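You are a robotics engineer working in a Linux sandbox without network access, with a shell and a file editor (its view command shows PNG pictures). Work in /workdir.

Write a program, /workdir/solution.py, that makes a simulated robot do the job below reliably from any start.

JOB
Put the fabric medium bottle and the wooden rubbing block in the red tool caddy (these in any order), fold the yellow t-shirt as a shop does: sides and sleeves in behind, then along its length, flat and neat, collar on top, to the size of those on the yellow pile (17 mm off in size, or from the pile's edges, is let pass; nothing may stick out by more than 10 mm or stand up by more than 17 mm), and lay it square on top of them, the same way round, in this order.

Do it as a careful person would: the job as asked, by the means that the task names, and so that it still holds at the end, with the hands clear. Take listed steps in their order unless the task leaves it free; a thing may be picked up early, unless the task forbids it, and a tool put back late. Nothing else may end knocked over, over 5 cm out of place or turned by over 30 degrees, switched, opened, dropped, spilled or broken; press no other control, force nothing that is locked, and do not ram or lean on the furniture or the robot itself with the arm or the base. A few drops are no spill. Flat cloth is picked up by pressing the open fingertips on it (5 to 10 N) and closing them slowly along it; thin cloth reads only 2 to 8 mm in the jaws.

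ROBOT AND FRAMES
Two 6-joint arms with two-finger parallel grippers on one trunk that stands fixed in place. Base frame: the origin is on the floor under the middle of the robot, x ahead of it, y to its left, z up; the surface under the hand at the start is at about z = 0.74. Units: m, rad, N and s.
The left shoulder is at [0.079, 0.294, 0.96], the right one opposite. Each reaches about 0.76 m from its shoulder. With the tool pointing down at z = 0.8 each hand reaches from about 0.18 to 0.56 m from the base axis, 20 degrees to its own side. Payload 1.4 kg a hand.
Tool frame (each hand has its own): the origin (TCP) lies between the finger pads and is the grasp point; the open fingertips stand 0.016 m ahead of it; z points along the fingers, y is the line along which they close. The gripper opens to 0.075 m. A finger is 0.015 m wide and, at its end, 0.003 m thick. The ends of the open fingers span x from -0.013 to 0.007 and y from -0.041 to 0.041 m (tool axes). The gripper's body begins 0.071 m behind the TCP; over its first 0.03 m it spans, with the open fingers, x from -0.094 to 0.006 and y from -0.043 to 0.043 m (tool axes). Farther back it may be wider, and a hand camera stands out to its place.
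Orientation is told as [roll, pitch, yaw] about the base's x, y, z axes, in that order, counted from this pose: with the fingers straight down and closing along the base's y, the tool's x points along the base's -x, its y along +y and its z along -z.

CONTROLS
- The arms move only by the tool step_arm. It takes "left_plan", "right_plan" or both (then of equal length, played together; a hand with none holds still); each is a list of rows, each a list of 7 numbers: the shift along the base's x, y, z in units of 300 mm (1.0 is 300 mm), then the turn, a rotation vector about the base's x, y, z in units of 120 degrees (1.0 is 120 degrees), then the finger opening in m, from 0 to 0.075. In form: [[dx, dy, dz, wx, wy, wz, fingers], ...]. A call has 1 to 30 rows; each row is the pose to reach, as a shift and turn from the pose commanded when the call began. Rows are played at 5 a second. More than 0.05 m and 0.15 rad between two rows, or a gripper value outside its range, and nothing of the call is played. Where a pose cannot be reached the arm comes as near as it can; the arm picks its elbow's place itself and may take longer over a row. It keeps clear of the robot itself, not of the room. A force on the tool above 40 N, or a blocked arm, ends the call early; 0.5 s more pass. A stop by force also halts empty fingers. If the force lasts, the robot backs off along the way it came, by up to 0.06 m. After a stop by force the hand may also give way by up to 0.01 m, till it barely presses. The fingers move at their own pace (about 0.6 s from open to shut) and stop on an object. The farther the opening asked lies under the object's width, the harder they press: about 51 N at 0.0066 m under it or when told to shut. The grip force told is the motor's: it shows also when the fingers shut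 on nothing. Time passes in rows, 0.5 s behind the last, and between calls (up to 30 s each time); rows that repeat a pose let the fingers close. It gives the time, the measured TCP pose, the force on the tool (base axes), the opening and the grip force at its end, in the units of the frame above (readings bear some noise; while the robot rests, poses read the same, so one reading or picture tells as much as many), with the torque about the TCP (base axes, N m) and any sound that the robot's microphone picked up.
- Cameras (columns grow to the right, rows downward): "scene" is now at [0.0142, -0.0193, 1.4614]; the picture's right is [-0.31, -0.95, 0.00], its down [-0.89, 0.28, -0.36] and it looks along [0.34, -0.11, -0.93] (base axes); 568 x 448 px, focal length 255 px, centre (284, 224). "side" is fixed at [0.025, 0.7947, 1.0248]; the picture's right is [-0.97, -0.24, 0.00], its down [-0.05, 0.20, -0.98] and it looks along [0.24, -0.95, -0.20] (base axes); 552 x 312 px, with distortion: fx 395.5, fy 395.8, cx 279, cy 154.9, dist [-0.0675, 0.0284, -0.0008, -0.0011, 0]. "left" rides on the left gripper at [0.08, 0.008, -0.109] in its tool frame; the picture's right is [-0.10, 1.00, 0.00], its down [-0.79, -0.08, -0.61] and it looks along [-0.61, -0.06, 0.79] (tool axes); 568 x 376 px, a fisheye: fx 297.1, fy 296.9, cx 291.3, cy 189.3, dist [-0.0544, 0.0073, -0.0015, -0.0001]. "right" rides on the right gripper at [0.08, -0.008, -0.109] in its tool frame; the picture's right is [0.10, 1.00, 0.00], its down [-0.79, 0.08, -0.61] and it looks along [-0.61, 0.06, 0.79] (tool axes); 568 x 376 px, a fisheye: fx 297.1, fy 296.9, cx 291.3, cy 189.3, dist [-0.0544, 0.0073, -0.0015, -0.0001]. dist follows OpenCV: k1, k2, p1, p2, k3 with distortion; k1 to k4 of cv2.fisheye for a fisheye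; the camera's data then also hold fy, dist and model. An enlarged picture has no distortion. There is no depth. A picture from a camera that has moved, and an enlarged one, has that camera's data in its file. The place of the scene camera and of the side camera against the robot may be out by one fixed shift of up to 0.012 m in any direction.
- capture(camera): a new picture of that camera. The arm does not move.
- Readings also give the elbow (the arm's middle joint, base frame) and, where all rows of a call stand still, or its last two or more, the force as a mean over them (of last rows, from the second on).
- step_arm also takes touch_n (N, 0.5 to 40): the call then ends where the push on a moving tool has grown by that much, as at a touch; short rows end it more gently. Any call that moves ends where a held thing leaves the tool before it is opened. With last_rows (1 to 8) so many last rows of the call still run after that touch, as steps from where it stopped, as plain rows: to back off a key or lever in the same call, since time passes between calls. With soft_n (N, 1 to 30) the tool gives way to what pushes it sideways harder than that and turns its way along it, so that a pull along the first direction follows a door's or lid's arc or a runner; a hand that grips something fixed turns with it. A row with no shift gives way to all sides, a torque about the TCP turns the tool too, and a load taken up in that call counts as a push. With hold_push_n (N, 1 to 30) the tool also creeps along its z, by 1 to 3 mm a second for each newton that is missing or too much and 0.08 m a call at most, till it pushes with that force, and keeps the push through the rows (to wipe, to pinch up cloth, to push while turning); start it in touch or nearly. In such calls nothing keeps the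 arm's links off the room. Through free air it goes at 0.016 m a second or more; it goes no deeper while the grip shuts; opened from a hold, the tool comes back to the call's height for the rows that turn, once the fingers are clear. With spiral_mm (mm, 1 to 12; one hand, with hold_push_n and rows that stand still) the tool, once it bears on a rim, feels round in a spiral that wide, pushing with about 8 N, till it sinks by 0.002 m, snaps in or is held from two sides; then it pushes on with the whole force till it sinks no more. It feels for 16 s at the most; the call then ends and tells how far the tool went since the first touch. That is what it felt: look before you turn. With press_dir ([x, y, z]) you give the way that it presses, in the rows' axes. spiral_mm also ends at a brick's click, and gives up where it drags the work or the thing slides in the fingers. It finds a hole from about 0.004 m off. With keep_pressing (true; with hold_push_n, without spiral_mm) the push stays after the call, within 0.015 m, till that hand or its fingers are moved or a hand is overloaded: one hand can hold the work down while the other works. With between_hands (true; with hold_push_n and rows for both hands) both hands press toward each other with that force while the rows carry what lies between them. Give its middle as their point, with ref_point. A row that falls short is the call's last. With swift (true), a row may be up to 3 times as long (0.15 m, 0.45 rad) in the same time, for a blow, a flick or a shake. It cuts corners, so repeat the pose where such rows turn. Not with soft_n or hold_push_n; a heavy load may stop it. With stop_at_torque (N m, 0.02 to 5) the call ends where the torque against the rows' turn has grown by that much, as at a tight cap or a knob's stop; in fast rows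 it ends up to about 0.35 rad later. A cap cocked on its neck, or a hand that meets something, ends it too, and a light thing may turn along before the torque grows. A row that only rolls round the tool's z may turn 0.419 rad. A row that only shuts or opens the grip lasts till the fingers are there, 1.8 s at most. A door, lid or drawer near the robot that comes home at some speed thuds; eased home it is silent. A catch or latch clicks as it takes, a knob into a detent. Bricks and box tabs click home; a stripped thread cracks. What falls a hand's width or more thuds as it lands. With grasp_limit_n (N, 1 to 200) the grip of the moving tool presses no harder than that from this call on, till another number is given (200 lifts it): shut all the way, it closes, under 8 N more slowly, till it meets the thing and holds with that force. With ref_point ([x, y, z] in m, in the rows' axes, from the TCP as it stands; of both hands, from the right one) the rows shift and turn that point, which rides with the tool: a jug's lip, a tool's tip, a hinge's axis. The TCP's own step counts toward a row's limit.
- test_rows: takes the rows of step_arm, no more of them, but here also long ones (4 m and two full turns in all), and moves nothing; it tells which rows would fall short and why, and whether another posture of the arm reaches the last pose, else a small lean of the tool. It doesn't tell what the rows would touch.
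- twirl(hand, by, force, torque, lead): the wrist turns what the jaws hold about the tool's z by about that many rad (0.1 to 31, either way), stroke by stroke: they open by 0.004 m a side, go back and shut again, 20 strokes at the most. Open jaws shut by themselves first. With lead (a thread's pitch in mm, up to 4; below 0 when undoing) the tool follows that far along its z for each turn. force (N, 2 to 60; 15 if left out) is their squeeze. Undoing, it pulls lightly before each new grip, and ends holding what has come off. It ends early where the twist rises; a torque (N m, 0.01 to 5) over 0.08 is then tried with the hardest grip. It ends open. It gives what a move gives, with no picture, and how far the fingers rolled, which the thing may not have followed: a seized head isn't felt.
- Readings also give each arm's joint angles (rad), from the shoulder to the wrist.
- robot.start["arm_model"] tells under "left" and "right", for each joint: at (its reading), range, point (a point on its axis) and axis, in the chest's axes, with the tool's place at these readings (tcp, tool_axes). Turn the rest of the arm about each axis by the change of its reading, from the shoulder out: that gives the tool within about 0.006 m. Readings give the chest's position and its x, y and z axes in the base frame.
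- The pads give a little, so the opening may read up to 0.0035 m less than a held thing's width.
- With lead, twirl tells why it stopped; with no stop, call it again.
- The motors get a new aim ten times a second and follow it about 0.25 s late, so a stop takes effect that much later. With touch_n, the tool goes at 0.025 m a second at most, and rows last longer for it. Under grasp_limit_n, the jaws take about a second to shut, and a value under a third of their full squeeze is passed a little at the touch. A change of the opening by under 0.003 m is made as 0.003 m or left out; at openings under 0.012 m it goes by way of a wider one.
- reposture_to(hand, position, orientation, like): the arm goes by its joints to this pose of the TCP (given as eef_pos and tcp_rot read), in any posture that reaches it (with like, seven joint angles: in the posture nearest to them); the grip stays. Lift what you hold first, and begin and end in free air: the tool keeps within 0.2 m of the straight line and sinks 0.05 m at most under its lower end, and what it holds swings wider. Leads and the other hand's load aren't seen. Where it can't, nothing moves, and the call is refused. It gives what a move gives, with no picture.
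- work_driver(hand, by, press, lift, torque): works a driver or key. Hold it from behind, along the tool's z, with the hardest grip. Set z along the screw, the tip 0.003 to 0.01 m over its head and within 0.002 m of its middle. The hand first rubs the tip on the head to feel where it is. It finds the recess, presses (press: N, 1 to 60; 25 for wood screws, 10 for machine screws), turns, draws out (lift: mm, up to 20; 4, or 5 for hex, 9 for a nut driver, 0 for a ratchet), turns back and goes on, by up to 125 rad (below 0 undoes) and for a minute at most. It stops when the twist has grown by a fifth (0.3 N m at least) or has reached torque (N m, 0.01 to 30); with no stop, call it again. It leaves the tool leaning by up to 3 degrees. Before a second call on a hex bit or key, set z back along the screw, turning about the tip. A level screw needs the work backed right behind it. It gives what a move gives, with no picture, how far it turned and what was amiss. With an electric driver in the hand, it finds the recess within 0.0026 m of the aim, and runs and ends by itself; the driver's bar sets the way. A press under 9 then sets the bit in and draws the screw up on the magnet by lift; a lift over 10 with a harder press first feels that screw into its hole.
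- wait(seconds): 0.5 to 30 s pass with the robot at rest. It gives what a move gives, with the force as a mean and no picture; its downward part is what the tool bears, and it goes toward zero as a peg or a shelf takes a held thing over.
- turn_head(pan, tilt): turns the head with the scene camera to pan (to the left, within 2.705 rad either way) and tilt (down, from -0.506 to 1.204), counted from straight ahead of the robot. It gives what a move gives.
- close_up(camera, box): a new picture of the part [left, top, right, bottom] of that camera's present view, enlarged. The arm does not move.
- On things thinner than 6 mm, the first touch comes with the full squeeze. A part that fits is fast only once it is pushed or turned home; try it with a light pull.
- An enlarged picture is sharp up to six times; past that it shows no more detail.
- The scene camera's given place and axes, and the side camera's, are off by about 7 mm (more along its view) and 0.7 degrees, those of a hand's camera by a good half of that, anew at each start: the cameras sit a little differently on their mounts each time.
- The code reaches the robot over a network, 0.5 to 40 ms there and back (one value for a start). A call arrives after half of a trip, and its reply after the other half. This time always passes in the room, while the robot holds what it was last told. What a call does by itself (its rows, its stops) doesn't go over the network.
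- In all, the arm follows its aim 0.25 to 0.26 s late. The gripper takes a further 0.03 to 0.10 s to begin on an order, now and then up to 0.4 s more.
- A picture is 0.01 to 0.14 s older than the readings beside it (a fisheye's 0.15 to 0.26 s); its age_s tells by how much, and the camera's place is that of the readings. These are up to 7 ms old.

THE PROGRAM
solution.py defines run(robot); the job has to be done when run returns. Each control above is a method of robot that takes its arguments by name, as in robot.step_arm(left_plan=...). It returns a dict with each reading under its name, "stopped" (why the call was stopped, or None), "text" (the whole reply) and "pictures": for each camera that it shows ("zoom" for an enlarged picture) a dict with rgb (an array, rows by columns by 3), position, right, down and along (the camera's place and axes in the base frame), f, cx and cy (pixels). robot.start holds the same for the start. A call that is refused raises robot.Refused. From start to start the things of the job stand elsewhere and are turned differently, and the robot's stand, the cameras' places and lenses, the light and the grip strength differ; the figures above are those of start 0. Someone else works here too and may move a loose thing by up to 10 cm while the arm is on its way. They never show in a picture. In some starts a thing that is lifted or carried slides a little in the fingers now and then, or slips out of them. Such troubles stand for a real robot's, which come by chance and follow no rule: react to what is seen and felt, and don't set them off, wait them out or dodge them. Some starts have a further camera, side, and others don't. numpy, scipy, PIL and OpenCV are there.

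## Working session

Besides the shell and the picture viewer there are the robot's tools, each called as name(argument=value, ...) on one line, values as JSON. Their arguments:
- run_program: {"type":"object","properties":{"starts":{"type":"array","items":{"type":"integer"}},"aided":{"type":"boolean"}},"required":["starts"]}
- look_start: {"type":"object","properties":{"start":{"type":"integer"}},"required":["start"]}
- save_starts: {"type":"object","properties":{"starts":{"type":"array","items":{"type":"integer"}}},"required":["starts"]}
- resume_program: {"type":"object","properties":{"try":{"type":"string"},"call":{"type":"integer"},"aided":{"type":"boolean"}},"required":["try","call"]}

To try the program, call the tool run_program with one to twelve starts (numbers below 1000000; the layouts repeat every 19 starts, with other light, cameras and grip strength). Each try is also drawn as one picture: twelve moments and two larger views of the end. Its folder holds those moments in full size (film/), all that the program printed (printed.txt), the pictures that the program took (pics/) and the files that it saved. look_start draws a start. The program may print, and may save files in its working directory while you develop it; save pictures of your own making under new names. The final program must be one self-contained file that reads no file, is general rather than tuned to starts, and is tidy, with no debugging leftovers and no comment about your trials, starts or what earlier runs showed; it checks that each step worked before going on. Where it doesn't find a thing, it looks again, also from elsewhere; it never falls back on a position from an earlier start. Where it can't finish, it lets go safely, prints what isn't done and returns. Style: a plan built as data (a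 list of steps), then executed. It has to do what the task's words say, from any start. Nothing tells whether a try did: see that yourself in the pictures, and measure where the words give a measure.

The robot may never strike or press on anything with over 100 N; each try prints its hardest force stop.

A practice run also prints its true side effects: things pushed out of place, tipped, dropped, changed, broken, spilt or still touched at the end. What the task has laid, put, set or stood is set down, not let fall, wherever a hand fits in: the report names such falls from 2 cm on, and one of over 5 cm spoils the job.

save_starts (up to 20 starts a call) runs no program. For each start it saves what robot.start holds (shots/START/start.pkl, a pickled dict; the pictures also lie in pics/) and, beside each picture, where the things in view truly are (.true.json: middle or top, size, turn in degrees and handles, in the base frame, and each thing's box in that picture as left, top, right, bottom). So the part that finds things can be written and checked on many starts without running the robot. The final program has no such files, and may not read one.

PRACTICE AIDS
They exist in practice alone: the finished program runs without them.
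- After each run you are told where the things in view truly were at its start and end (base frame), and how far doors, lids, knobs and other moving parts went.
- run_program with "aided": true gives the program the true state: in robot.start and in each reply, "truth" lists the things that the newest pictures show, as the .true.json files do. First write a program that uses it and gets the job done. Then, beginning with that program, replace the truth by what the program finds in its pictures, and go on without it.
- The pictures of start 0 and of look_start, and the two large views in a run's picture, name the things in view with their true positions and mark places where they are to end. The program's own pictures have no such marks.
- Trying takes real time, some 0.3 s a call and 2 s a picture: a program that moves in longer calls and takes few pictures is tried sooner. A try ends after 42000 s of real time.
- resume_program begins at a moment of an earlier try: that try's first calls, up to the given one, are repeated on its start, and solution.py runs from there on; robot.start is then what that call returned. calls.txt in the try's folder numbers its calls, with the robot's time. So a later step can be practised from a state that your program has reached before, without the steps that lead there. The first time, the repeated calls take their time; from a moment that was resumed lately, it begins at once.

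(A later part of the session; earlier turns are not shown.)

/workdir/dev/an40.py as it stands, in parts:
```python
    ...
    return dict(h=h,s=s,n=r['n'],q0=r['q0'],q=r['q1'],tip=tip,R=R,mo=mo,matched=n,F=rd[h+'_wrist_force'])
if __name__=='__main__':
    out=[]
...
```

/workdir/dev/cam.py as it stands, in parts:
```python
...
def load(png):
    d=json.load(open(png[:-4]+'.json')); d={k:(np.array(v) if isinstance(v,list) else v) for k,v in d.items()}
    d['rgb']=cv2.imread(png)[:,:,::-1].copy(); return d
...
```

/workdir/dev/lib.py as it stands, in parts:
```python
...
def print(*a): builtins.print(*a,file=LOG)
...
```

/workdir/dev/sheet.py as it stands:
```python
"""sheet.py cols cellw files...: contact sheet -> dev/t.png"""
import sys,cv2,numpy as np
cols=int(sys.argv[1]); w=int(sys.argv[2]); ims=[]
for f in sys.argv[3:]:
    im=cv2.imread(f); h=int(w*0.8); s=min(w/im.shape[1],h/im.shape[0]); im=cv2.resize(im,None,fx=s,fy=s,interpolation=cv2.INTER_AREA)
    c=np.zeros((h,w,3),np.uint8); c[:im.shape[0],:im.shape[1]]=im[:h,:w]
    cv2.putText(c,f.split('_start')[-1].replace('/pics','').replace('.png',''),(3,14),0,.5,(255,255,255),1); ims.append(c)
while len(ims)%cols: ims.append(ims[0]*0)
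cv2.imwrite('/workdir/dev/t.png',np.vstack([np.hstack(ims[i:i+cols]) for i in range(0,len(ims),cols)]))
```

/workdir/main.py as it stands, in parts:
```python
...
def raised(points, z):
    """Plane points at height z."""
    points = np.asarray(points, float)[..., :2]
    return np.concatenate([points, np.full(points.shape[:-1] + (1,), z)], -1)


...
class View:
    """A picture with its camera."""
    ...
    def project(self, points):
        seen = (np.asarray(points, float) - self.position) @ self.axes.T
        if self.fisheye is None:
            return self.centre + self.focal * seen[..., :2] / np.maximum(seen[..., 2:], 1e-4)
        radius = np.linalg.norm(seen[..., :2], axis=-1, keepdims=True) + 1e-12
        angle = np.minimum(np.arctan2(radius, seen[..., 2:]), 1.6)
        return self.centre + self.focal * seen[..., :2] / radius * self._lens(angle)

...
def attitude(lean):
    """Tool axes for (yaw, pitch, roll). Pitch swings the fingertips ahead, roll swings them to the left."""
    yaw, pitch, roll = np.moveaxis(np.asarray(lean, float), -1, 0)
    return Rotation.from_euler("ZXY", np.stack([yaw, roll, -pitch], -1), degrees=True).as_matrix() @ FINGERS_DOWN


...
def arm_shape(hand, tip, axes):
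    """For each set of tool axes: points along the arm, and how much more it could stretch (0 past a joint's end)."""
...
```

```bash
cd /workdir; cat dev/harness.py dev/sol031.py dev/sol028.py dev/hk.py dev/lg.sh; ls dev; ls runs | tail -30; ls start0/pics
```

```text
"""dev wrapper: logs every call, pickles the job after each step, can resume."""
import sys,os,re,time,pickle,builtins,traceback,shutil,inspect
import numpy as np
sys.path.insert(0,'/workdir')
shutil.copy('/workdir/main.py','main_used.py')
import main as M
np.set_printoptions(precision=4,suppress=True,linewidth=200)
LOG=open('log.txt','a',buffering=1)
def log(*a): builtins.print(*a,file=LOG)
M.print=log
START=int(re.findall(r'start(\d+)',os.getcwd())[0])
class Spy:
    def __init__(s,robot): s.r=robot; s.Refused=robot.Refused; s.start=robot.start; s.n=0; s.t0=time.time(); s.job=None; s.T={}; s.pend=None; s.note(robot.start)
    def note(s,r):
        for t in r.get('truth') or []:
            n=t['name']
            if 'folded' in n: n='pile' if t['centre'][2]>0.76 else 'pile0'
            s.T[n]=t
    def flush(s):
        if s.pend:
            tag,hs,r=s.pend; s.pend=None; a=s.job.arms
            for h in hs:
                m=a.measured(h)
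                log(f"{tag} {h[0].upper()} p={m.tip} e={np.round((m.tip-a.aim[h].tip)*1000).astype(int)} lean={np.round(m.lean).astype(int)} F={r[h+'_wrist_force']} w={r[h+'_width']} g={r[h+'_gripper_force']}")
            extra=[t for t in r['text'].split('\n') if not t.startswith(('clock','left_','right_','chest','head')) and 'joints allow' not in t and not t.startswith('stops so far')]
            if extra or r['stopped']: log('    !',r['stopped'],extra)
    def __getattr__(s,name):
        f=getattr(s.r,name)
        def g(**kw):
            s.flush()
            r=f(**kw); s.n+=1; s.note(r)
            st=[x.function for x in inspect.stack(0) if x.filename.endswith('main.py') and x.function not in('play','<genexpr>','<dictcomp>')]
            tag=f"#{s.n} t={r.get('clock')} rt={time.time()-s.t0:.0f} {'<'.join(st[:2])}"
            if name=='step_arm':
                hs=[h for h in M.HANDS if h+'_plan' in kw]; s.pend=(tag+f" n={len(kw[hs[0]+'_plan'])}",hs,r)
            elif name=='test_rows':
                if 'fall short' in r['text']: log(tag,'TEST',r['text'][:300])
            else: log(tag,name,kw)
            return r
        return g
def wrap(name):
    f=getattr(M,name)
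    def g(*a,**k):
        r=f(*a,**k)
        d=r
        if name=='measure_shirt': d=(a[0].shirt,r[0])
        if name=='register': d=((r.motion*[1000,1000,1000,57,57,57]).round(1),r.matched)
        log('   >',name,d); return r
    setattr(M,name,g)
for n in 'register see_pile find_caddy measure_shirt look_for hover_over'.split():
    if hasattr(M,n): wrap(n)
def truth(spy,tag=''):
    for k in('yellow t-shirt','pile','pile0'):
        if k in spy.T: log('TRUTH',tag,k,{a:b for a,b in spy.T[k].items() if a not in('name','box','size','foot_top_z')})
def drive(robot,steps=None,resume=None,after=None):
    spy=Spy(robot); job=M.Job(spy); spy.job=job
    if resume:
        d=pickle.load(open(resume,'rb')); spy.n=d.pop('n'); job.__dict__.update(d); job.robot=spy; job.arms.robot=spy
    for k,(name,action,*args) in enumerate(M.PLAN):
        if steps is not None and k not in steps: continue
        log('=====',k,name)
        try: action(job,*args)
        except Exception as e:
            spy.flush(); log('FAILED',traceback.format_exc()); print('FAILED at',k,repr(e))
            try:
                job.arms.grip(M.HANDS,0.03); job.arms.park(); job.look((0.17,0.75,-0.5,0.2)); truth(spy)
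            except Exception: log(traceback.format_exc())
            return job
        spy.flush(); log('errors',{h:np.r_[e[:3]*1000,np.degrees(e[3:])].round(1) for h,e in job.arms.errors.items()}); truth(spy,'(last seen)')
        job.robot=job.arms.robot=None
        pickle.dump(dict(job.__dict__,n=spy.n),open(f'state{k}.pkl','wb')); job.robot=job.arms.robot=spy
        log('saved',k,'at call',spy.n)
        if after: after(k,job,spy)
    return job
import sys; sys.path.insert(0,'/workdir/dev')
from harness import *
def side(spy,pts):
    if 'sv' not in spy.__dict__:
        try: spy.sv=M.View(spy.capture(camera='side')['pictures']['side'])
        except spy.Refused: spy.sv=None
    if spy.sv is None: return
    px=spy.sv.project(np.array(pts)); lo=np.maximum(px.min(0),0).astype(int); hi=np.minimum(px.max(0),(552,312)).astype(int)
    spy.close_up(camera='side',box=[*lo.tolist(),*hi.tolist()])
def hook(job,tag):
    spy=job.robot; log('HOOK',tag); n0=spy.n
    y=-.3 if tag in('over','laid','opened','done') else -.09
    if tag not in('hung','draped'): side(spy,[(.2,y,.72),(.7 if tag=='reversal' else .55,y,.72),(.2,y,1.0 if tag in('up','back','lifted','over','reversal') else .88)])
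    if tag in('folded','done','laid','reversal','hung','draped'): job.look((0.17,0.72 if y>-.2 else .55,y-.19,y+.17))
    if tag in('reversal',): spy.capture(camera='left')
    if tag in('pinched',): spy.capture(camera='left'); spy.capture(camera='right')
    spy.wait(seconds=.5); truth(spy,tag)
M.Job.hook=hook
def run(robot):
    drive(robot,steps=range(9))
import sys; sys.path.insert(0,'/workdir/dev')
from harness import *
def side(spy,pts):
    if 'sv' not in spy.__dict__:
        spy.sv=M.View(spy.capture(camera='side')['pictures']['side'])
    px=spy.sv.project(np.array(pts)); lo=np.maximum(px.min(0),0).astype(int); hi=np.minimum(px.max(0),(552,312)).astype(int)
    spy.close_up(camera='side',box=[*lo.tolist(),*hi.tolist()])
def hook(job,tag):
    spy=job.robot; log('HOOK',tag)
    y=-.3 if tag in('over','laid','opened','done') else -.09
    side(spy,[(.2,y,.72),(.7 if y>-.2 else .55,y,.72),(.2,y,1.0 if tag in('up','back','lifted','over') else .88)])
    if tag in('folded','done','laid','up'): job.look((0.17,0.7 if y>-.2 else .55,y-.17,y+.17))
    spy.wait(seconds=.5); truth(spy,tag)
M.Job.hook=hook
def run(robot):
    d=pickle.load(open(f'/workdir/runs/027_start{START}/state5.pkl','rb'))
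    d['shirt']=d['shirt'].shifted((.45,0)); pickle.dump(d,open('from.pkl','wb'))
    drive(robot,steps=[6,7,8],resume='from.pkl')
"""hk.py RUN starts tag[,tag] kinds cols cellw : sheet of the pictures taken in hooks. kinds: s(ide) t(op) l r"""
import sys,glob,json,re,os
run,starts,tags,kinds,cols,w=sys.argv[1:7]
out=[]
for s in starts.split(','):
    d=f'/workdir/runs/{run}_start{s}'
    pics=sorted(f for f in glob.glob(d+'/pics/*.png') if not f.split('/')[-1].startswith('000'))
    ev=[];tag=None
    for l in open(d+'/log.txt'):
        if l.startswith('HOOK'): tag=l.split()[1]
        m=re.search(r" (capture|close_up) \{'camera': '(\w+)'",l)
        if m: ev.append((tag,m.group(1),m.group(2)))
        if " wait {" in l: tag=None
    pics=pics[len(pics)-len(ev):]
    for t in tags.split(','):
        for k in kinds:
            want={'s':('close_up','side'),'t':('close_up','scene'),'l':('capture','left'),'r':('capture','right')}[k]
            out+=[p for p,e in zip(pics,ev) if e==(t,*want)][-1:]
os.system(f'python3 /workdir/dev/sheet.py {cols} {w} '+' '.join(out))
#!/bin/sh
# lg.sh RUN START FROMSTEP [TOSTEP]
awk -v a=$3 -v b=${4:-99} '/^=====/{k=$2} k>=a&&k<=b' /workdir/runs/$1_start$2/log.txt | grep -v "None ..stops so far\|^saved\|^  File\|^    [a-z^]\|Traceback\|TRUTH.*pile0" | sed -e 's/rt=[0-9]* //' -e 's/array//g' -e 's/t=None //' -e "s/ {'camera.*//" -e 's/\[".*//' -e 's/  */ /g' | cut -c1-${W:-150}
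__pycache__
an1.py
an10.py
an11.py
an12.py
an13.py
an14.py
an15.py
an16.py
an17.py
an2.py
an20.py
an21.py
an22.py
an23.py
an24.py
an25.py
an3.py
an30.py
an31.py
an32.py
an33.py
an4.py
an40.py
an41.py
an42.py
an43.py
an44.py
an45.py
an5.py
an6.py
an7.py
an8.py
an9.py
build.sh
cal.pkl
cam.py
dry.py
dry_stubs.py
errs.pkl
grid.py
harness.py
hk.py
kin.py
kin0.py
kv.py
lg.sh
lib.py
m_a.png
m_b.png
main_018.py
main_021.py
mock.py
mont.py
see.py
sheet.py
sol019.py
sol025.py
sol027.py
sol028.py
sol031.py
src_021
src_026
src_027
src_old
t.png
t1.png
t_print.py
zo.py
023_start14
023_start17
023_start4
023_start9
024_start10
025_start12
025_start13
025_start14
025_start17
025_start2
025_start9
026_start0
026_start10
026_start16
026_start6
027_start1
027_start10
027_start13
027_start18
027_start2
027_start4
028_start10
029_start10
030_start10
031_start1
031_start10
031_start13
031_start18
031_start2
031_start4
000_left.json
000_left.png
000_right.json
000_right.png
000_scene.json
000_scene.png
000_side.json
000_side.png
```

View /workdir/start0/pics/000_scene.png

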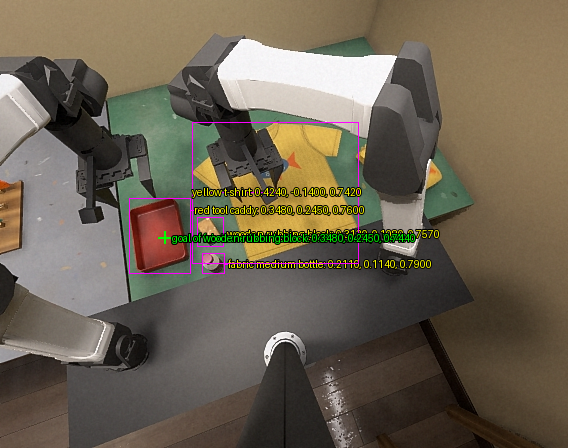

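```bash
cd /workdir; nproc; free -g | head -2; cat > dev/an50.py <<'E'
import sys; sys.path.insert(0,'/workdir')
import numpy as np, main as M
# largest x for each y, for leans near the cross lean
def best(hand,p,leans):
    pts,spare=M.arm_shape(hand,np.array(p),M.attitude(leans))
    parts=pts[:,-7:]
    ok=(parts[:,:,2]-M.PART_ROOM>M.TABLE_Z+.008).all(1)
    return (spare*ok).max(), leans[(spare*ok).argmax()]
for name,(dy,pmax,r) in {'strict':(0,42,0),'pitch60':(0,60,0),'yaw20':(20,60,0),'roll25':(10,60,25),'free':(25,70,40)}.items():
    print(name)
    for h in (.005,.08,.16):
        row=[]
        for y in (0.03,-.035,-.1,-.15,-.2,-.235,-.27):
            L=np.array([(a,b,c) for a in np.unique([-96-dy,-96,-96+dy]) for b in range(20,pmax+1,4) for c in np.unique([-r,-r/2,0,r/2,r])],float)
            xs=[x for x in np.arange(.2,.75,.005) if best('left',(x,y,.743+h),L)[0]>.015]
            row.append(max(xs) if xs else 0)
        print('  h',h,np.round(row,3))
E
python3 dev/an50.py; grep TRUTH runs/031_start10/log.txt | grep yellow | tail -12 | cut -c1-250; grep -m3 -A12 '"yellow t-shirt"' shots/0/pics/*scene*.true.json 2>/dev/null | head -40
```

```text
2
               total        used        free      shared  buff/cache   available
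Mem:               3           0           3           0           0           3
strict
  h 0.005 [0.55  0.53  0.5   0.465 0.42  0.38  0.335]
  h 0.08 [0.54  0.52  0.485 0.455 0.41  0.37  0.32 ]
  h 0.16 [0.515 0.495 0.46  0.425 0.375 0.335 0.275]
pitch60
  h 0.005 [0.555 0.535 0.505 0.475 0.435 0.4   0.355]
  h 0.08 [0.56  0.555 0.535 0.515 0.485 0.455 0.425]
  h 0.16 [0.545 0.54  0.52  0.5   0.465 0.44  0.405]
yaw20
  h 0.005 [0.61  0.585 0.555 0.52  0.48  0.44  0.395]
  h 0.08 [0.64  0.625 0.6   0.575 0.54  0.51  0.475]
  h 0.16 [0.625 0.61  0.585 0.56  0.525 0.495 0.46 ]
roll25
  h 0.005 [0.67  0.65  0.615 0.58  0.54  0.5   0.455]
  h 0.08 [0.675 0.66  0.635 0.61  0.575 0.545 0.51 ]
  h 0.16 [0.665 0.65  0.625 0.6   0.565 0.535 0.5  ]
free
  h 0.005 [0.72  0.69  0.645 0.61  0.57  0.535 0.49 ]
  h 0.08 [0.745 0.725 0.695 0.665 0.625 0.595 0.56 ]
  h 0.16 [0.74  0.72  0.69  0.665 0.625 0.595 0.555]
TRUTH (last seen) yellow t-shirt {'centre': [0.468, -0.091, 0.747], 'corners': [[0.229, -0.151, 0.753], [0.651, -0.188, 0.753], [0.663, -0.016, 0.746], [0.249, 0.024, 0.746]], 'top_z': 0.765, 'own_corners': [[0.245, -0.032, 0.742], [0.242, -0.094, 0.
TRUTH back yellow t-shirt {'centre': [0.35, -0.079, 0.773], 'corners': [[0.285, -0.167, 0.827], [0.447, -0.176, 0.755], [0.462, 0.018, 0.744], [0.304, 0.019, 0.813]], 'top_z': 0.85, 'own_corners': [[0.357, -0.045, 0.741], [0.35, -0.119, 0.741], [0.38
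TRUTH folded yellow t-shirt {'centre': [0.335, -0.078, 0.753], 'corners': [[0.234, -0.165, 0.761], [0.437, -0.176, 0.756], [0.451, 0.019, 0.749], [0.251, 0.022, 0.751]], 'top_z': 0.78, 'own_corners': [[0.357, -0.045, 0.741], [0.348, -0.118, 0.741], [
TRUTH (last seen) yellow t-shirt {'centre': [0.335, -0.078, 0.753], 'corners': [[0.234, -0.165, 0.761], [0.437, -0.176, 0.756], [0.451, 0.019, 0.749], [0.251, 0.022, 0.751]], 'top_z': 0.78, 'own_corners': [[0.357, -0.045, 0.741], [0.348, -0.118, 0.74
TRUTH (last seen) yellow t-shirt {'centre': [0.335, -0.078, 0.753], 'corners': [[0.234, -0.165, 0.761], [0.437, -0.176, 0.756], [0.451, 0.019, 0.749], [0.251, 0.022, 0.751]], 'top_z': 0.78, 'own_corners': [[0.357, -0.045, 0.741], [0.348, -0.118, 0.74
TRUTH pinched yellow t-shirt {'centre': [0.343, -0.08, 0.752], 'corners': [[0.249, -0.17, 0.761], [0.437, -0.166, 0.754], [0.454, 0.001, 0.753], [0.257, 0.018, 0.762]], 'top_z': 0.781, 'own_corners': [[0.358, -0.045, 0.741], [0.351, -0.118, 0.741], [
TRUTH lifted yellow t-shirt {'centre': [0.312, -0.08, 0.853], 'corners': [[0.263, -0.002, 0.803], [0.261, -0.155, 0.862], [0.378, -0.171, 0.749], [0.374, 0.027, 0.744]], 'top_z': 0.987, 'own_corners': [[0.361, -0.045, 0.742], [0.356, -0.117, 0.741], 
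TRUTH over yellow t-shirt {'centre': [0.22, -0.281, 0.834], 'corners': [[0.152, -0.263, 0.761], [0.214, -0.422, 0.911], [0.368, -0.219, 0.749], [0.191, -0.147, 0.745]], 'top_z': 0.959, 'own_corners': [[0.246, -0.179, 0.742], [0.333, -0.187, 0.744], [
TRUTH laid yellow t-shirt {'centre': [0.286, -0.281, 0.786], 'corners': [[0.247, -0.401, 0.793], [0.387, -0.402, 0.79], [0.404, -0.234, 0.783], [0.181, -0.148, 0.745]], 'top_z': 0.824, 'own_corners': [[0.246, -0.18, 0.742], [0.333, -0.188, 0.744], [0
TRUTH opened yellow t-shirt {'centre': [0.286, -0.281, 0.786], 'corners': [[0.246, -0.401, 0.792], [0.378, -0.418, 0.804], [0.406, -0.234, 0.784], [0.181, -0.148, 0.745]], 'top_z': 0.824, 'own_corners': [[0.246, -0.18, 0.742], [0.333, -0.188, 0.744],
TRUTH done yellow t-shirt {'centre': [0.285, -0.281, 0.786], 'corners': [[0.246, -0.401, 0.792], [0.375, -0.418, 0.806], [0.406, -0.234, 0.784], [0.181, -0.148, 0.745]], 'top_z': 0.825, 'own_corners': [[0.246, -0.18, 0.742], [0.333, -0.188, 0.744], [
TRUTH (last seen) yellow t-shirt {'centre': [0.285, -0.281, 0.786], 'corners': [[0.246, -0.401, 0.792], [0.375, -0.418, 0.806], [0.406, -0.234, 0.784], [0.181, -0.148, 0.745]], 'top_z': 0.825, 'own_corners': [[0.246, -0.18, 0.742], [0.333, -0.188, 0.
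{"time_s": 0.0, "things": [{"name": "fabric medium bottle", "centre": [0.211, 0.114, 0.79], "size": [0.04, 0.04, 0.1], "yaw": -95.0, "tilt": 0, "foot_top_z": [0.74, 0.84], "box": [202, 253, 224, 273]}, {"name": "tool caddy", "top": [0.348, 0.245, 0.744], "size": [0.124, 0.184], "yaw": -90.0}, {"name": "wooden rubbing block", "centre": [0.313, 0.108, 0.757], "size": [0.042, 0.07, 0.034], "yaw": -74.0, "tilt": 0, "foot_top_z": [0.74, 0.774], "box": [197, 217, 223, 246]}, {"name": "yellow t-shirt", "centre": [0.424, -0.14, 0.742], "corners": [[0.193, 0.027, 0.742], [0.193, -0.306, 0.742], [0.539, -0.392, 0.743], [0.539, 0.112, 0.743]], "top_z": 0.748, "own_corners": [[0.193, 0.027, 0.742], [0.193, -0.306, 0.742], [0.539, -0.392, 0.743], [0.539, 0.112, 0.743]], "lies_open": 1.0, "neck": [0.627, -0.14, 0.742], "box": [192, 122, 358, 263]}, {"name": "red tool caddy", "centre": [0.348, 0.245, 0.76], "size": [0.13, 0.19, 0.04], "yaw": -90.0, "tilt": 0, "foot_top_z": [0.74, 0.78], "box": [129, 198, 190, 273]}]}
```

```bash
cd /workdir; grep "TRUTH folded yellow" runs/031_start*/log.txt | cut -c1-600; grep "TRUTH folded pile" runs/031_start10/log.txt | cut -c1-400; grep -h "TRUTH back yellow" runs/031_start*/log.txt | sed 's/.*own_corners/own/' | cut -c1-300; python3 dev/hk.py 031 1,10,18 back,folded st 4 400
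```

```text
runs/031_start1/log.txt:TRUTH folded yellow t-shirt {'centre': [0.348, -0.083, 0.752], 'corners': [[0.246, -0.163, 0.746], [0.454, -0.183, 0.752], [0.478, -0.004, 0.748], [0.267, 0.021, 0.752]], 'top_z': 0.775, 'own_corners': [[0.432, -0.058, 0.742], [0.417, -0.137, 0.749], [0.398, -0.076, 0.747], [0.389, -0.134, 0.754]], 'lies_open': 0.31, 'neck': [0.475, -0.095, 0.742]}
runs/031_start10/log.txt:TRUTH folded yellow t-shirt {'centre': [0.335, -0.078, 0.753], 'corners': [[0.234, -0.165, 0.761], [0.437, -0.176, 0.756], [0.451, 0.019, 0.749], [0.251, 0.022, 0.751]], 'top_z': 0.78, 'own_corners': [[0.357, -0.045, 0.741], [0.348, -0.118, 0.741], [0.385, -0.071, 0.743], [0.391, -0.112, 0.751]], 'lies_open': 0.31, 'neck': [0.457, -0.091, 0.742]}
runs/031_start13/log.txt:TRUTH folded yellow t-shirt {'centre': [0.341, -0.077, 0.75], 'corners': [[0.247, -0.15, 0.741], [0.478, -0.149, 0.742], [0.469, -0.008, 0.749], [0.25, 0.006, 0.737]], 'top_z': 0.778, 'own_corners': [[0.358, -0.016, 0.741], [0.367, -0.11, 0.741], [0.385, -0.052, 0.754], [0.385, -0.14, 0.77]], 'lies_open': 0.27, 'neck': [0.466, -0.094, 0.742]}
runs/031_start18/log.txt:TRUTH folded yellow t-shirt {'centre': [0.338, -0.077, 0.753], 'corners': [[0.255, 0.013, 0.752], [0.24, -0.16, 0.759], [0.453, -0.167, 0.758], [0.451, 0.02, 0.751]], 'top_z': 0.78, 'own_corners': [[0.361, -0.051, 0.741], [0.369, -0.117, 0.741], [0.389, -0.051, 0.746], [0.39, -0.113, 0.756]], 'lies_open': 0.3, 'neck': [0.461, -0.079, 0.742]}
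runs/031_start2/log.txt:TRUTH folded yellow t-shirt {'centre': [0.345, -0.08, 0.754], 'corners': [[0.243, -0.151, 0.759], [0.444, -0.201, 0.743], [0.471, -0.011, 0.751], [0.282, 0.033, 0.751]], 'top_z': 0.782, 'own_corners': [[0.366, 0.01, 0.741], [0.376, -0.102, 0.742], [0.406, -0.043, 0.741], [0.383, -0.127, 0.76]], 'lies_open': 0.31, 'neck': [0.468, -0.108, 0.742]}
runs/031_start4/log.txt:TRUTH folded yellow t-shirt {'centre': [0.352, -0.06, 0.751], 'corners': [[0.262, 0.033, 0.743], [0.264, -0.139, 0.746], [0.492, -0.15, 0.744], [0.485, 0.006, 0.744]], 'top_z': 0.781, 'own_corners': [[0.405, -0.005, 0.744], [0.396, -0.088, 0.744], [0.395, -0.004, 0.748], [0.4, -0.116, 0.763]], 'lies_open': 0.3, 'neck': [0.484, -0.094, 0.742]}
TRUTH folded pile {'centre': [0.368, -0.542, 0.771], 'yaw': -95.0, 'tilt': 0}
TRUTH folded pile0 {'centre': [0.378, -0.544, 0.75], 'yaw': -98.0, 'tilt': 0}
own': [[0.431, -0.062, 0.742], [0.417, -0.136, 0.749], [0.399, -0.077, 0.747], [0.39, -0.135, 0.754]], 'lies_open': 0.25, 'neck': [0.482, -0.098, 0.742]}
own': [[0.357, -0.045, 0.741], [0.35, -0.119, 0.741], [0.386, -0.071, 0.741], [0.394, -0.111, 0.749]], 'lies_open': 0.25, 'neck': [0.469, -0.091, 0.742]}
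own': [[0.371, -0.02, 0.741], [0.381, -0.114, 0.741], [0.401, -0.056, 0.751], [0.403, -0.143, 0.77]], 'lies_open': 0.23, 'neck': [0.487, -0.1, 0.742]}
own': [[0.361, -0.051, 0.741], [0.372, -0.116, 0.741], [0.392, -0.05, 0.744], [0.395, -0.11, 0.753]], 'lies_open': 0.24, 'neck': [0.476, -0.079, 0.742]}
own': [[0.367, 0.009, 0.741], [0.376, -0.101, 0.741], [0.408, -0.044, 0.741], [0.387, -0.127, 0.757]], 'lies_open': 0.25, 'neck': [0.476, -0.11, 0.742]}
own': [[0.414, -0.011, 0.743], [0.404, -0.091, 0.743], [0.405, -0.009, 0.748], [0.413, -0.12, 0.763]], 'lies_open': 0.25, 'neck': [0.498, -0.099, 0.742]}
```

View /workdir/dev/t.png

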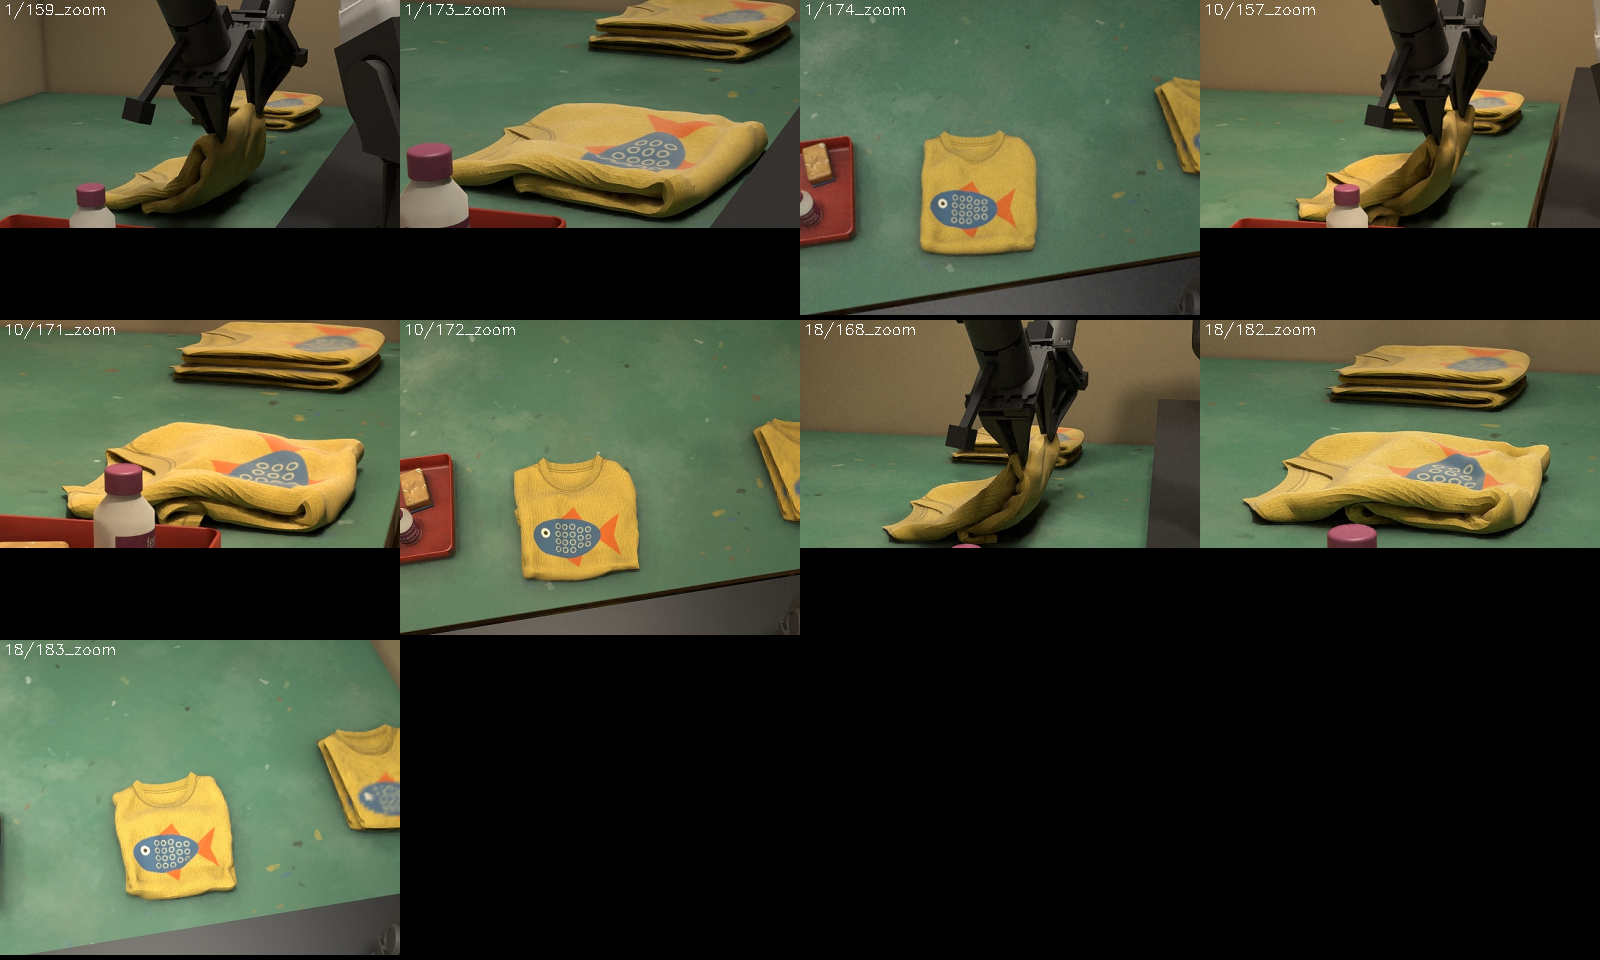

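```bash
cd /workdir; cat dev/zo.py; grep -h "TRUTH .last seen. yellow" runs/031_start*/log.txt | head -0; for s in 1 2 4 10 13 18; do awk '/^===== 5/{f=1} /^===== 6/{f=0} f' runs/031_start$s/log.txt | grep "TRUTH.*yellow" | sed -e "s/yellow t-shirt {'centre.*top_z/top/" | cut -c1-220; done; python3 dev/hk.py 031 1,10,4 hung,reversal,draped tsl 5 320
```

```text
"""zo.py RUN starts(comma) from_index [max]: ortho views of zoom pictures"""
import sys,glob,json; sys.path.insert(0,'/workdir/dev'); sys.path.insert(0,'/workdir')
from cam import load
from main import *
run=sys.argv[1]; starts=sys.argv[2].split(','); first=int(sys.argv[3]); mx=int(sys.argv[4]) if len(sys.argv)>4 else 4
box=eval(sys.argv[5]) if len(sys.argv)>5 else (.14,.76,-.48,.14); cell=float(sys.argv[6]) if len(sys.argv)>6 else .0016
rows=[]
for s in starts:
    fs=[f for f in sorted(glob.glob(f'/workdir/runs/{run}_start{s}/pics/*_zoom.png')) if int(f.split('/')[-1][:3])>=first]
    row=[]
    for f in fs:
        p=load(f); v=View(p)
        g=np.stack(np.meshgrid(np.arange(box[1],box[0],-cell),np.arange(box[3],box[2],-cell),indexing='ij'),-1)
        px=(v.project(raised(g,.745))-.5).astype(np.float32)
        im=cv2.remap(np.ascontiguousarray(p['rgb']),px[...,0],px[...,1],cv2.INTER_AREA)
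        if (im.sum(2)>0).mean()<.55 and len(sys.argv)<=5: continue
        cv2.putText(im,f'{s}:'+f.split('/')[-1][:3],(3,14),0,.5,(255,255,255),1)
        row.append(im)
    row=row[:mx]; row+=[row[0]*0]*(mx-len(row)); rows.append(np.hstack(row))
cv2.imwrite('/workdir/dev/t.png',np.vstack(rows)[...,::-1])
TRUTH hung top': 1.111, 'own_corners': [[0.252, 0.021, 1.047], [0.251, 0.011, 0.864], [0.585, -0.031, 0.763], [0.594, 0.004, 0.936]], 'lies_open': 0.13, 'neck': [0.68, -0.028, 1.012]}
TRUTH reversal top': 0.919, 'own_corners': [[0.23, -0.189, 0.854], [0.25, -0.11, 0.742], [0.591, -0.089, 0.741], [0.571, -0.194, 0.763]], 'lies_open': 0.33, 'neck': [0.661, -0.229, 0.828]}
TRUTH draped top': 0.767, 'own_corners': [[0.246, -0.042, 0.742], [0.25, -0.107, 0.742], [0.594, -0.083, 0.741], [0.579, -0.16, 0.753]], 'lies_open': 0.54, 'neck': [0.675, -0.108, 0.742]}
TRUTH (last seen) top': 0.765, 'own_corners': [[0.254, -0.039, 0.742], [0.252, -0.106, 0.742], [0.596, -0.085, 0.741], [0.58, -0.163, 0.754]], 'lies_open': 0.56, 'neck': [0.678, -0.112, 0.742]}
TRUTH hung top': 1.11, 'own_corners': [[0.245, 0.045, 1.073], [0.259, 0.002, 0.844], [0.607, -0.019, 0.764], [0.584, 0.017, 0.941]], 'lies_open': 0.15, 'neck': [0.682, -0.02, 1.021]}
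TRUTH reversal top': 0.916, 'own_corners': [[0.224, -0.174, 0.87], [0.264, -0.094, 0.742], [0.609, -0.074, 0.741], [0.567, -0.211, 0.764]], 'lies_open': 0.37, 'neck': [0.665, -0.234, 0.84]}
TRUTH draped top': 0.77, 'own_corners': [[0.245, 0.007, 0.742], [0.262, -0.077, 0.741], [0.618, -0.047, 0.74], [0.573, -0.147, 0.753]], 'lies_open': 0.51, 'neck': [0.678, -0.102, 0.742]}
TRUTH (last seen) top': 0.766, 'own_corners': [[0.255, 0.015, 0.742], [0.265, -0.076, 0.741], [0.618, -0.046, 0.741], [0.574, -0.149, 0.751]], 'lies_open': 0.53, 'neck': [0.679, -0.107, 0.742]}
TRUTH hung top': 1.106, 'own_corners': [[0.271, 0.033, 1.048], [0.26, 0.022, 0.861], [0.596, -0.03, 0.753], [0.617, 0.028, 0.938]], 'lies_open': 0.17, 'neck': [0.693, -0.01, 0.998]}
TRUTH reversal top': 0.919, 'own_corners': [[0.241, -0.186, 0.854], [0.277, -0.127, 0.707], [0.595, -0.055, 0.742], [0.589, -0.197, 0.754]], 'lies_open': 0.36, 'neck': [0.668, -0.232, 0.811]}
TRUTH draped top': 0.766, 'own_corners': [[0.268, -0.036, 0.736], [0.285, -0.088, 0.721], [0.613, -0.013, 0.741], [0.607, -0.133, 0.754]], 'lies_open': 0.47, 'neck': [0.694, -0.103, 0.742]}
TRUTH (last seen) top': 0.764, 'own_corners': [[0.283, -0.031, 0.729], [0.284, -0.086, 0.727], [0.616, -0.012, 0.741], [0.612, -0.136, 0.752]], 'lies_open': 0.49, 'neck': [0.698, -0.104, 0.742]}
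TRUTH hung top': 1.113, 'own_corners': [[0.245, 0.027, 1.047], [0.238, 0.017, 0.864], [0.577, -0.025, 0.764], [0.593, 0.007, 0.94]], 'lies_open': 0.16, 'neck': [0.662, -0.023, 1.017]}
TRUTH reversal top': 0.921, 'own_corners': [[0.226, -0.174, 0.857], [0.241, -0.101, 0.742], [0.573, -0.075, 0.742], [0.573, -0.194, 0.767]], 'lies_open': 0.34, 'neck': [0.654, -0.233, 0.829]}
TRUTH draped top': 0.771, 'own_corners': [[0.239, -0.034, 0.742], [0.239, -0.096, 0.742], [0.577, -0.066, 0.741], [0.575, -0.151, 0.751]], 'lies_open': 0.54, 'neck': [0.664, -0.107, 0.742]}
TRUTH (last seen) top': 0.765, 'own_corners': [[0.245, -0.032, 0.742], [0.242, -0.094, 0.742], [0.578, -0.067, 0.741], [0.576, -0.152, 0.752]], 'lies_open': 0.55, 'neck': [0.665, -0.11, 0.742]}
TRUTH hung top': 1.111, 'own_corners': [[0.268, 0.019, 1.047], [0.258, 0.004, 0.869], [0.595, -0.038, 0.764], [0.614, 0.03, 0.925]], 'lies_open': 0.16, 'neck': [0.692, -0.015, 1.009]}
TRUTH reversal top': 0.917, 'own_corners': [[0.241, -0.187, 0.852], [0.261, -0.129, 0.705], [0.578, -0.087, 0.743], [0.577, -0.201, 0.75]], 'lies_open': 0.29, 'neck': [0.665, -0.229, 0.821]}
TRUTH draped top': 0.773, 'own_corners': [[0.266, -0.037, 0.726], [0.295, -0.111, 0.702], [0.585, -0.052, 0.741], [0.589, -0.156, 0.748]], 'lies_open': 0.46, 'neck': [0.682, -0.105, 0.742]}
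TRUTH (last seen) top': 0.767, 'own_corners': [[0.286, -0.036, 0.711], [0.297, -0.111, 0.701], [0.584, -0.053, 0.741], [0.588, -0.157, 0.747]], 'lies_open': 0.47, 'neck': [0.683, -0.106, 0.742]}
TRUTH hung top': 1.113, 'own_corners': [[0.241, 0.02, 1.045], [0.247, 0.014, 0.865], [0.584, -0.028, 0.771], [0.586, 0.03, 0.935]], 'lies_open': 0.16, 'neck': [0.674, -0.021, 1.022]}
TRUTH reversal top': 0.915, 'own_corners': [[0.218, -0.189, 0.85], [0.236, -0.107, 0.742], [0.571, -0.09, 0.741], [0.551, -0.183, 0.762]], 'lies_open': 0.33, 'neck': [0.651, -0.237, 0.828]}
TRUTH draped top': 0.768, 'own_corners': [[0.242, -0.044, 0.742], [0.247, -0.096, 0.741], [0.581, -0.064, 0.741], [0.571, -0.149, 0.745]], 'lies_open': 0.52, 'neck': [0.674, -0.103, 0.742]}
TRUTH (last seen) top': 0.767, 'own_corners': [[0.253, -0.042, 0.742], [0.251, -0.093, 0.741], [0.584, -0.065, 0.741], [0.574, -0.151, 0.745]], 'lies_open': 0.53, 'neck': [0.676, -0.105, 0.742]}
```

View /workdir/dev/t.png

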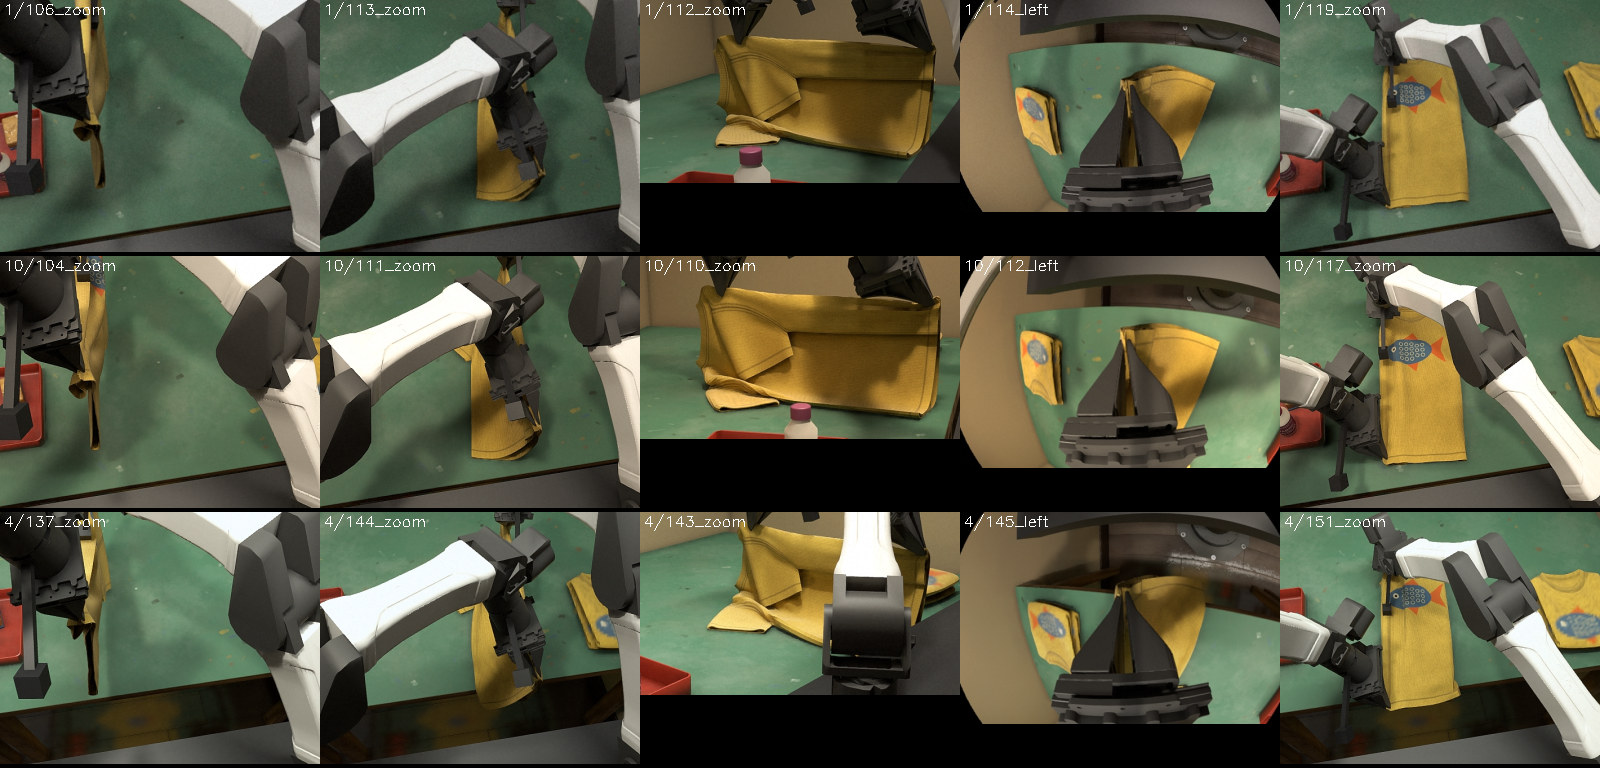

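```bash
cd /workdir; cat > dev/om.py <<'E'
"""om.py RUN starts pattern(function name in log of close_up) nth box z cell cols: ortho views of the scene close-ups taken by a function in a step"""
import sys,glob,re; sys.path.insert(0,'/workdir/dev'); sys.path.insert(0,'/workdir')
from cam import load
from main import *
def pics(run,s):
    d=f'/workdir/runs/{run}_start{s}'
    ps=sorted(f for f in glob.glob(d+'/pics/*.png') if not f.split('/')[-1].startswith('000'))
    ev=[];tag=None;step=None
    for l in open(d+'/log.txt'):
        if l.startswith('====='): step=l.split()[1]
        if l.startswith('HOOK'): tag=l.split()[1]
        m=re.search(r"rt=\d+ (\S*) (capture|close_up) \{'camera': '(\w+)'",l)
        if m: ev.append((step,tag,*m.groups()))
        if " wait {" in l: tag=None
    return list(zip(ps[len(ps)-len(ev):],ev))
def ortho(f,box,z,cell,label=''):
    p=load(f); v=View(p)
    g=np.stack(np.meshgrid(np.arange(box[1],box[0],-cell),np.arange(box[3],box[2],-cell),indexing='ij'),-1)
    px=(v.project(raised(g,z))-.5).astype(np.float32)
    im=cv2.remap(np.ascontiguousarray(p['rgb']),px[...,0],px[...,1],cv2.INTER_LINEAR)
    for x in np.arange(np.ceil(box[0]*20)/20,box[1],.05):
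        for y in np.arange(np.ceil(box[2]*20)/20,box[3],.05): cv2.circle(im,(int((box[3]-y)/cell),int((box[1]-x)/cell)),1,(255,255,255),-1)
    cv2.putText(im,label,(3,14),0,.5,(255,255,255),1)
    return im
def sheet(ims,cols):
    ims=ims+[ims[0]*0]*(-len(ims)%cols)
    cv2.imwrite('/workdir/dev/t.png',np.vstack([np.hstack(ims[i:i+cols]) for i in range(0,len(ims),cols)])[...,::-1])
if __name__=='__main__':
    run,starts,keys,box,z,cell,cols=sys.argv[1:8]; ims=[]
    for s in starts.split(','):
        P=pics(run,s)
        for key in keys.split(','):   # step number (its first close-up) or hook tag
            f=[p for p,e in P if e[3:]==('close_up','scene') and (e[0]==key and e[1] is None or e[1]==key)]
            if f: ims.append(ortho(f[0],eval(box),float(z),float(cell),f'{s}:{key}'))
    sheet(ims,int(cols))
E
python3 dev/om.py 031 1,2,4,10,13,18 6 "(.2,.74,-.24,.06)" .748 .0011 6
```

```text
(no output)
```

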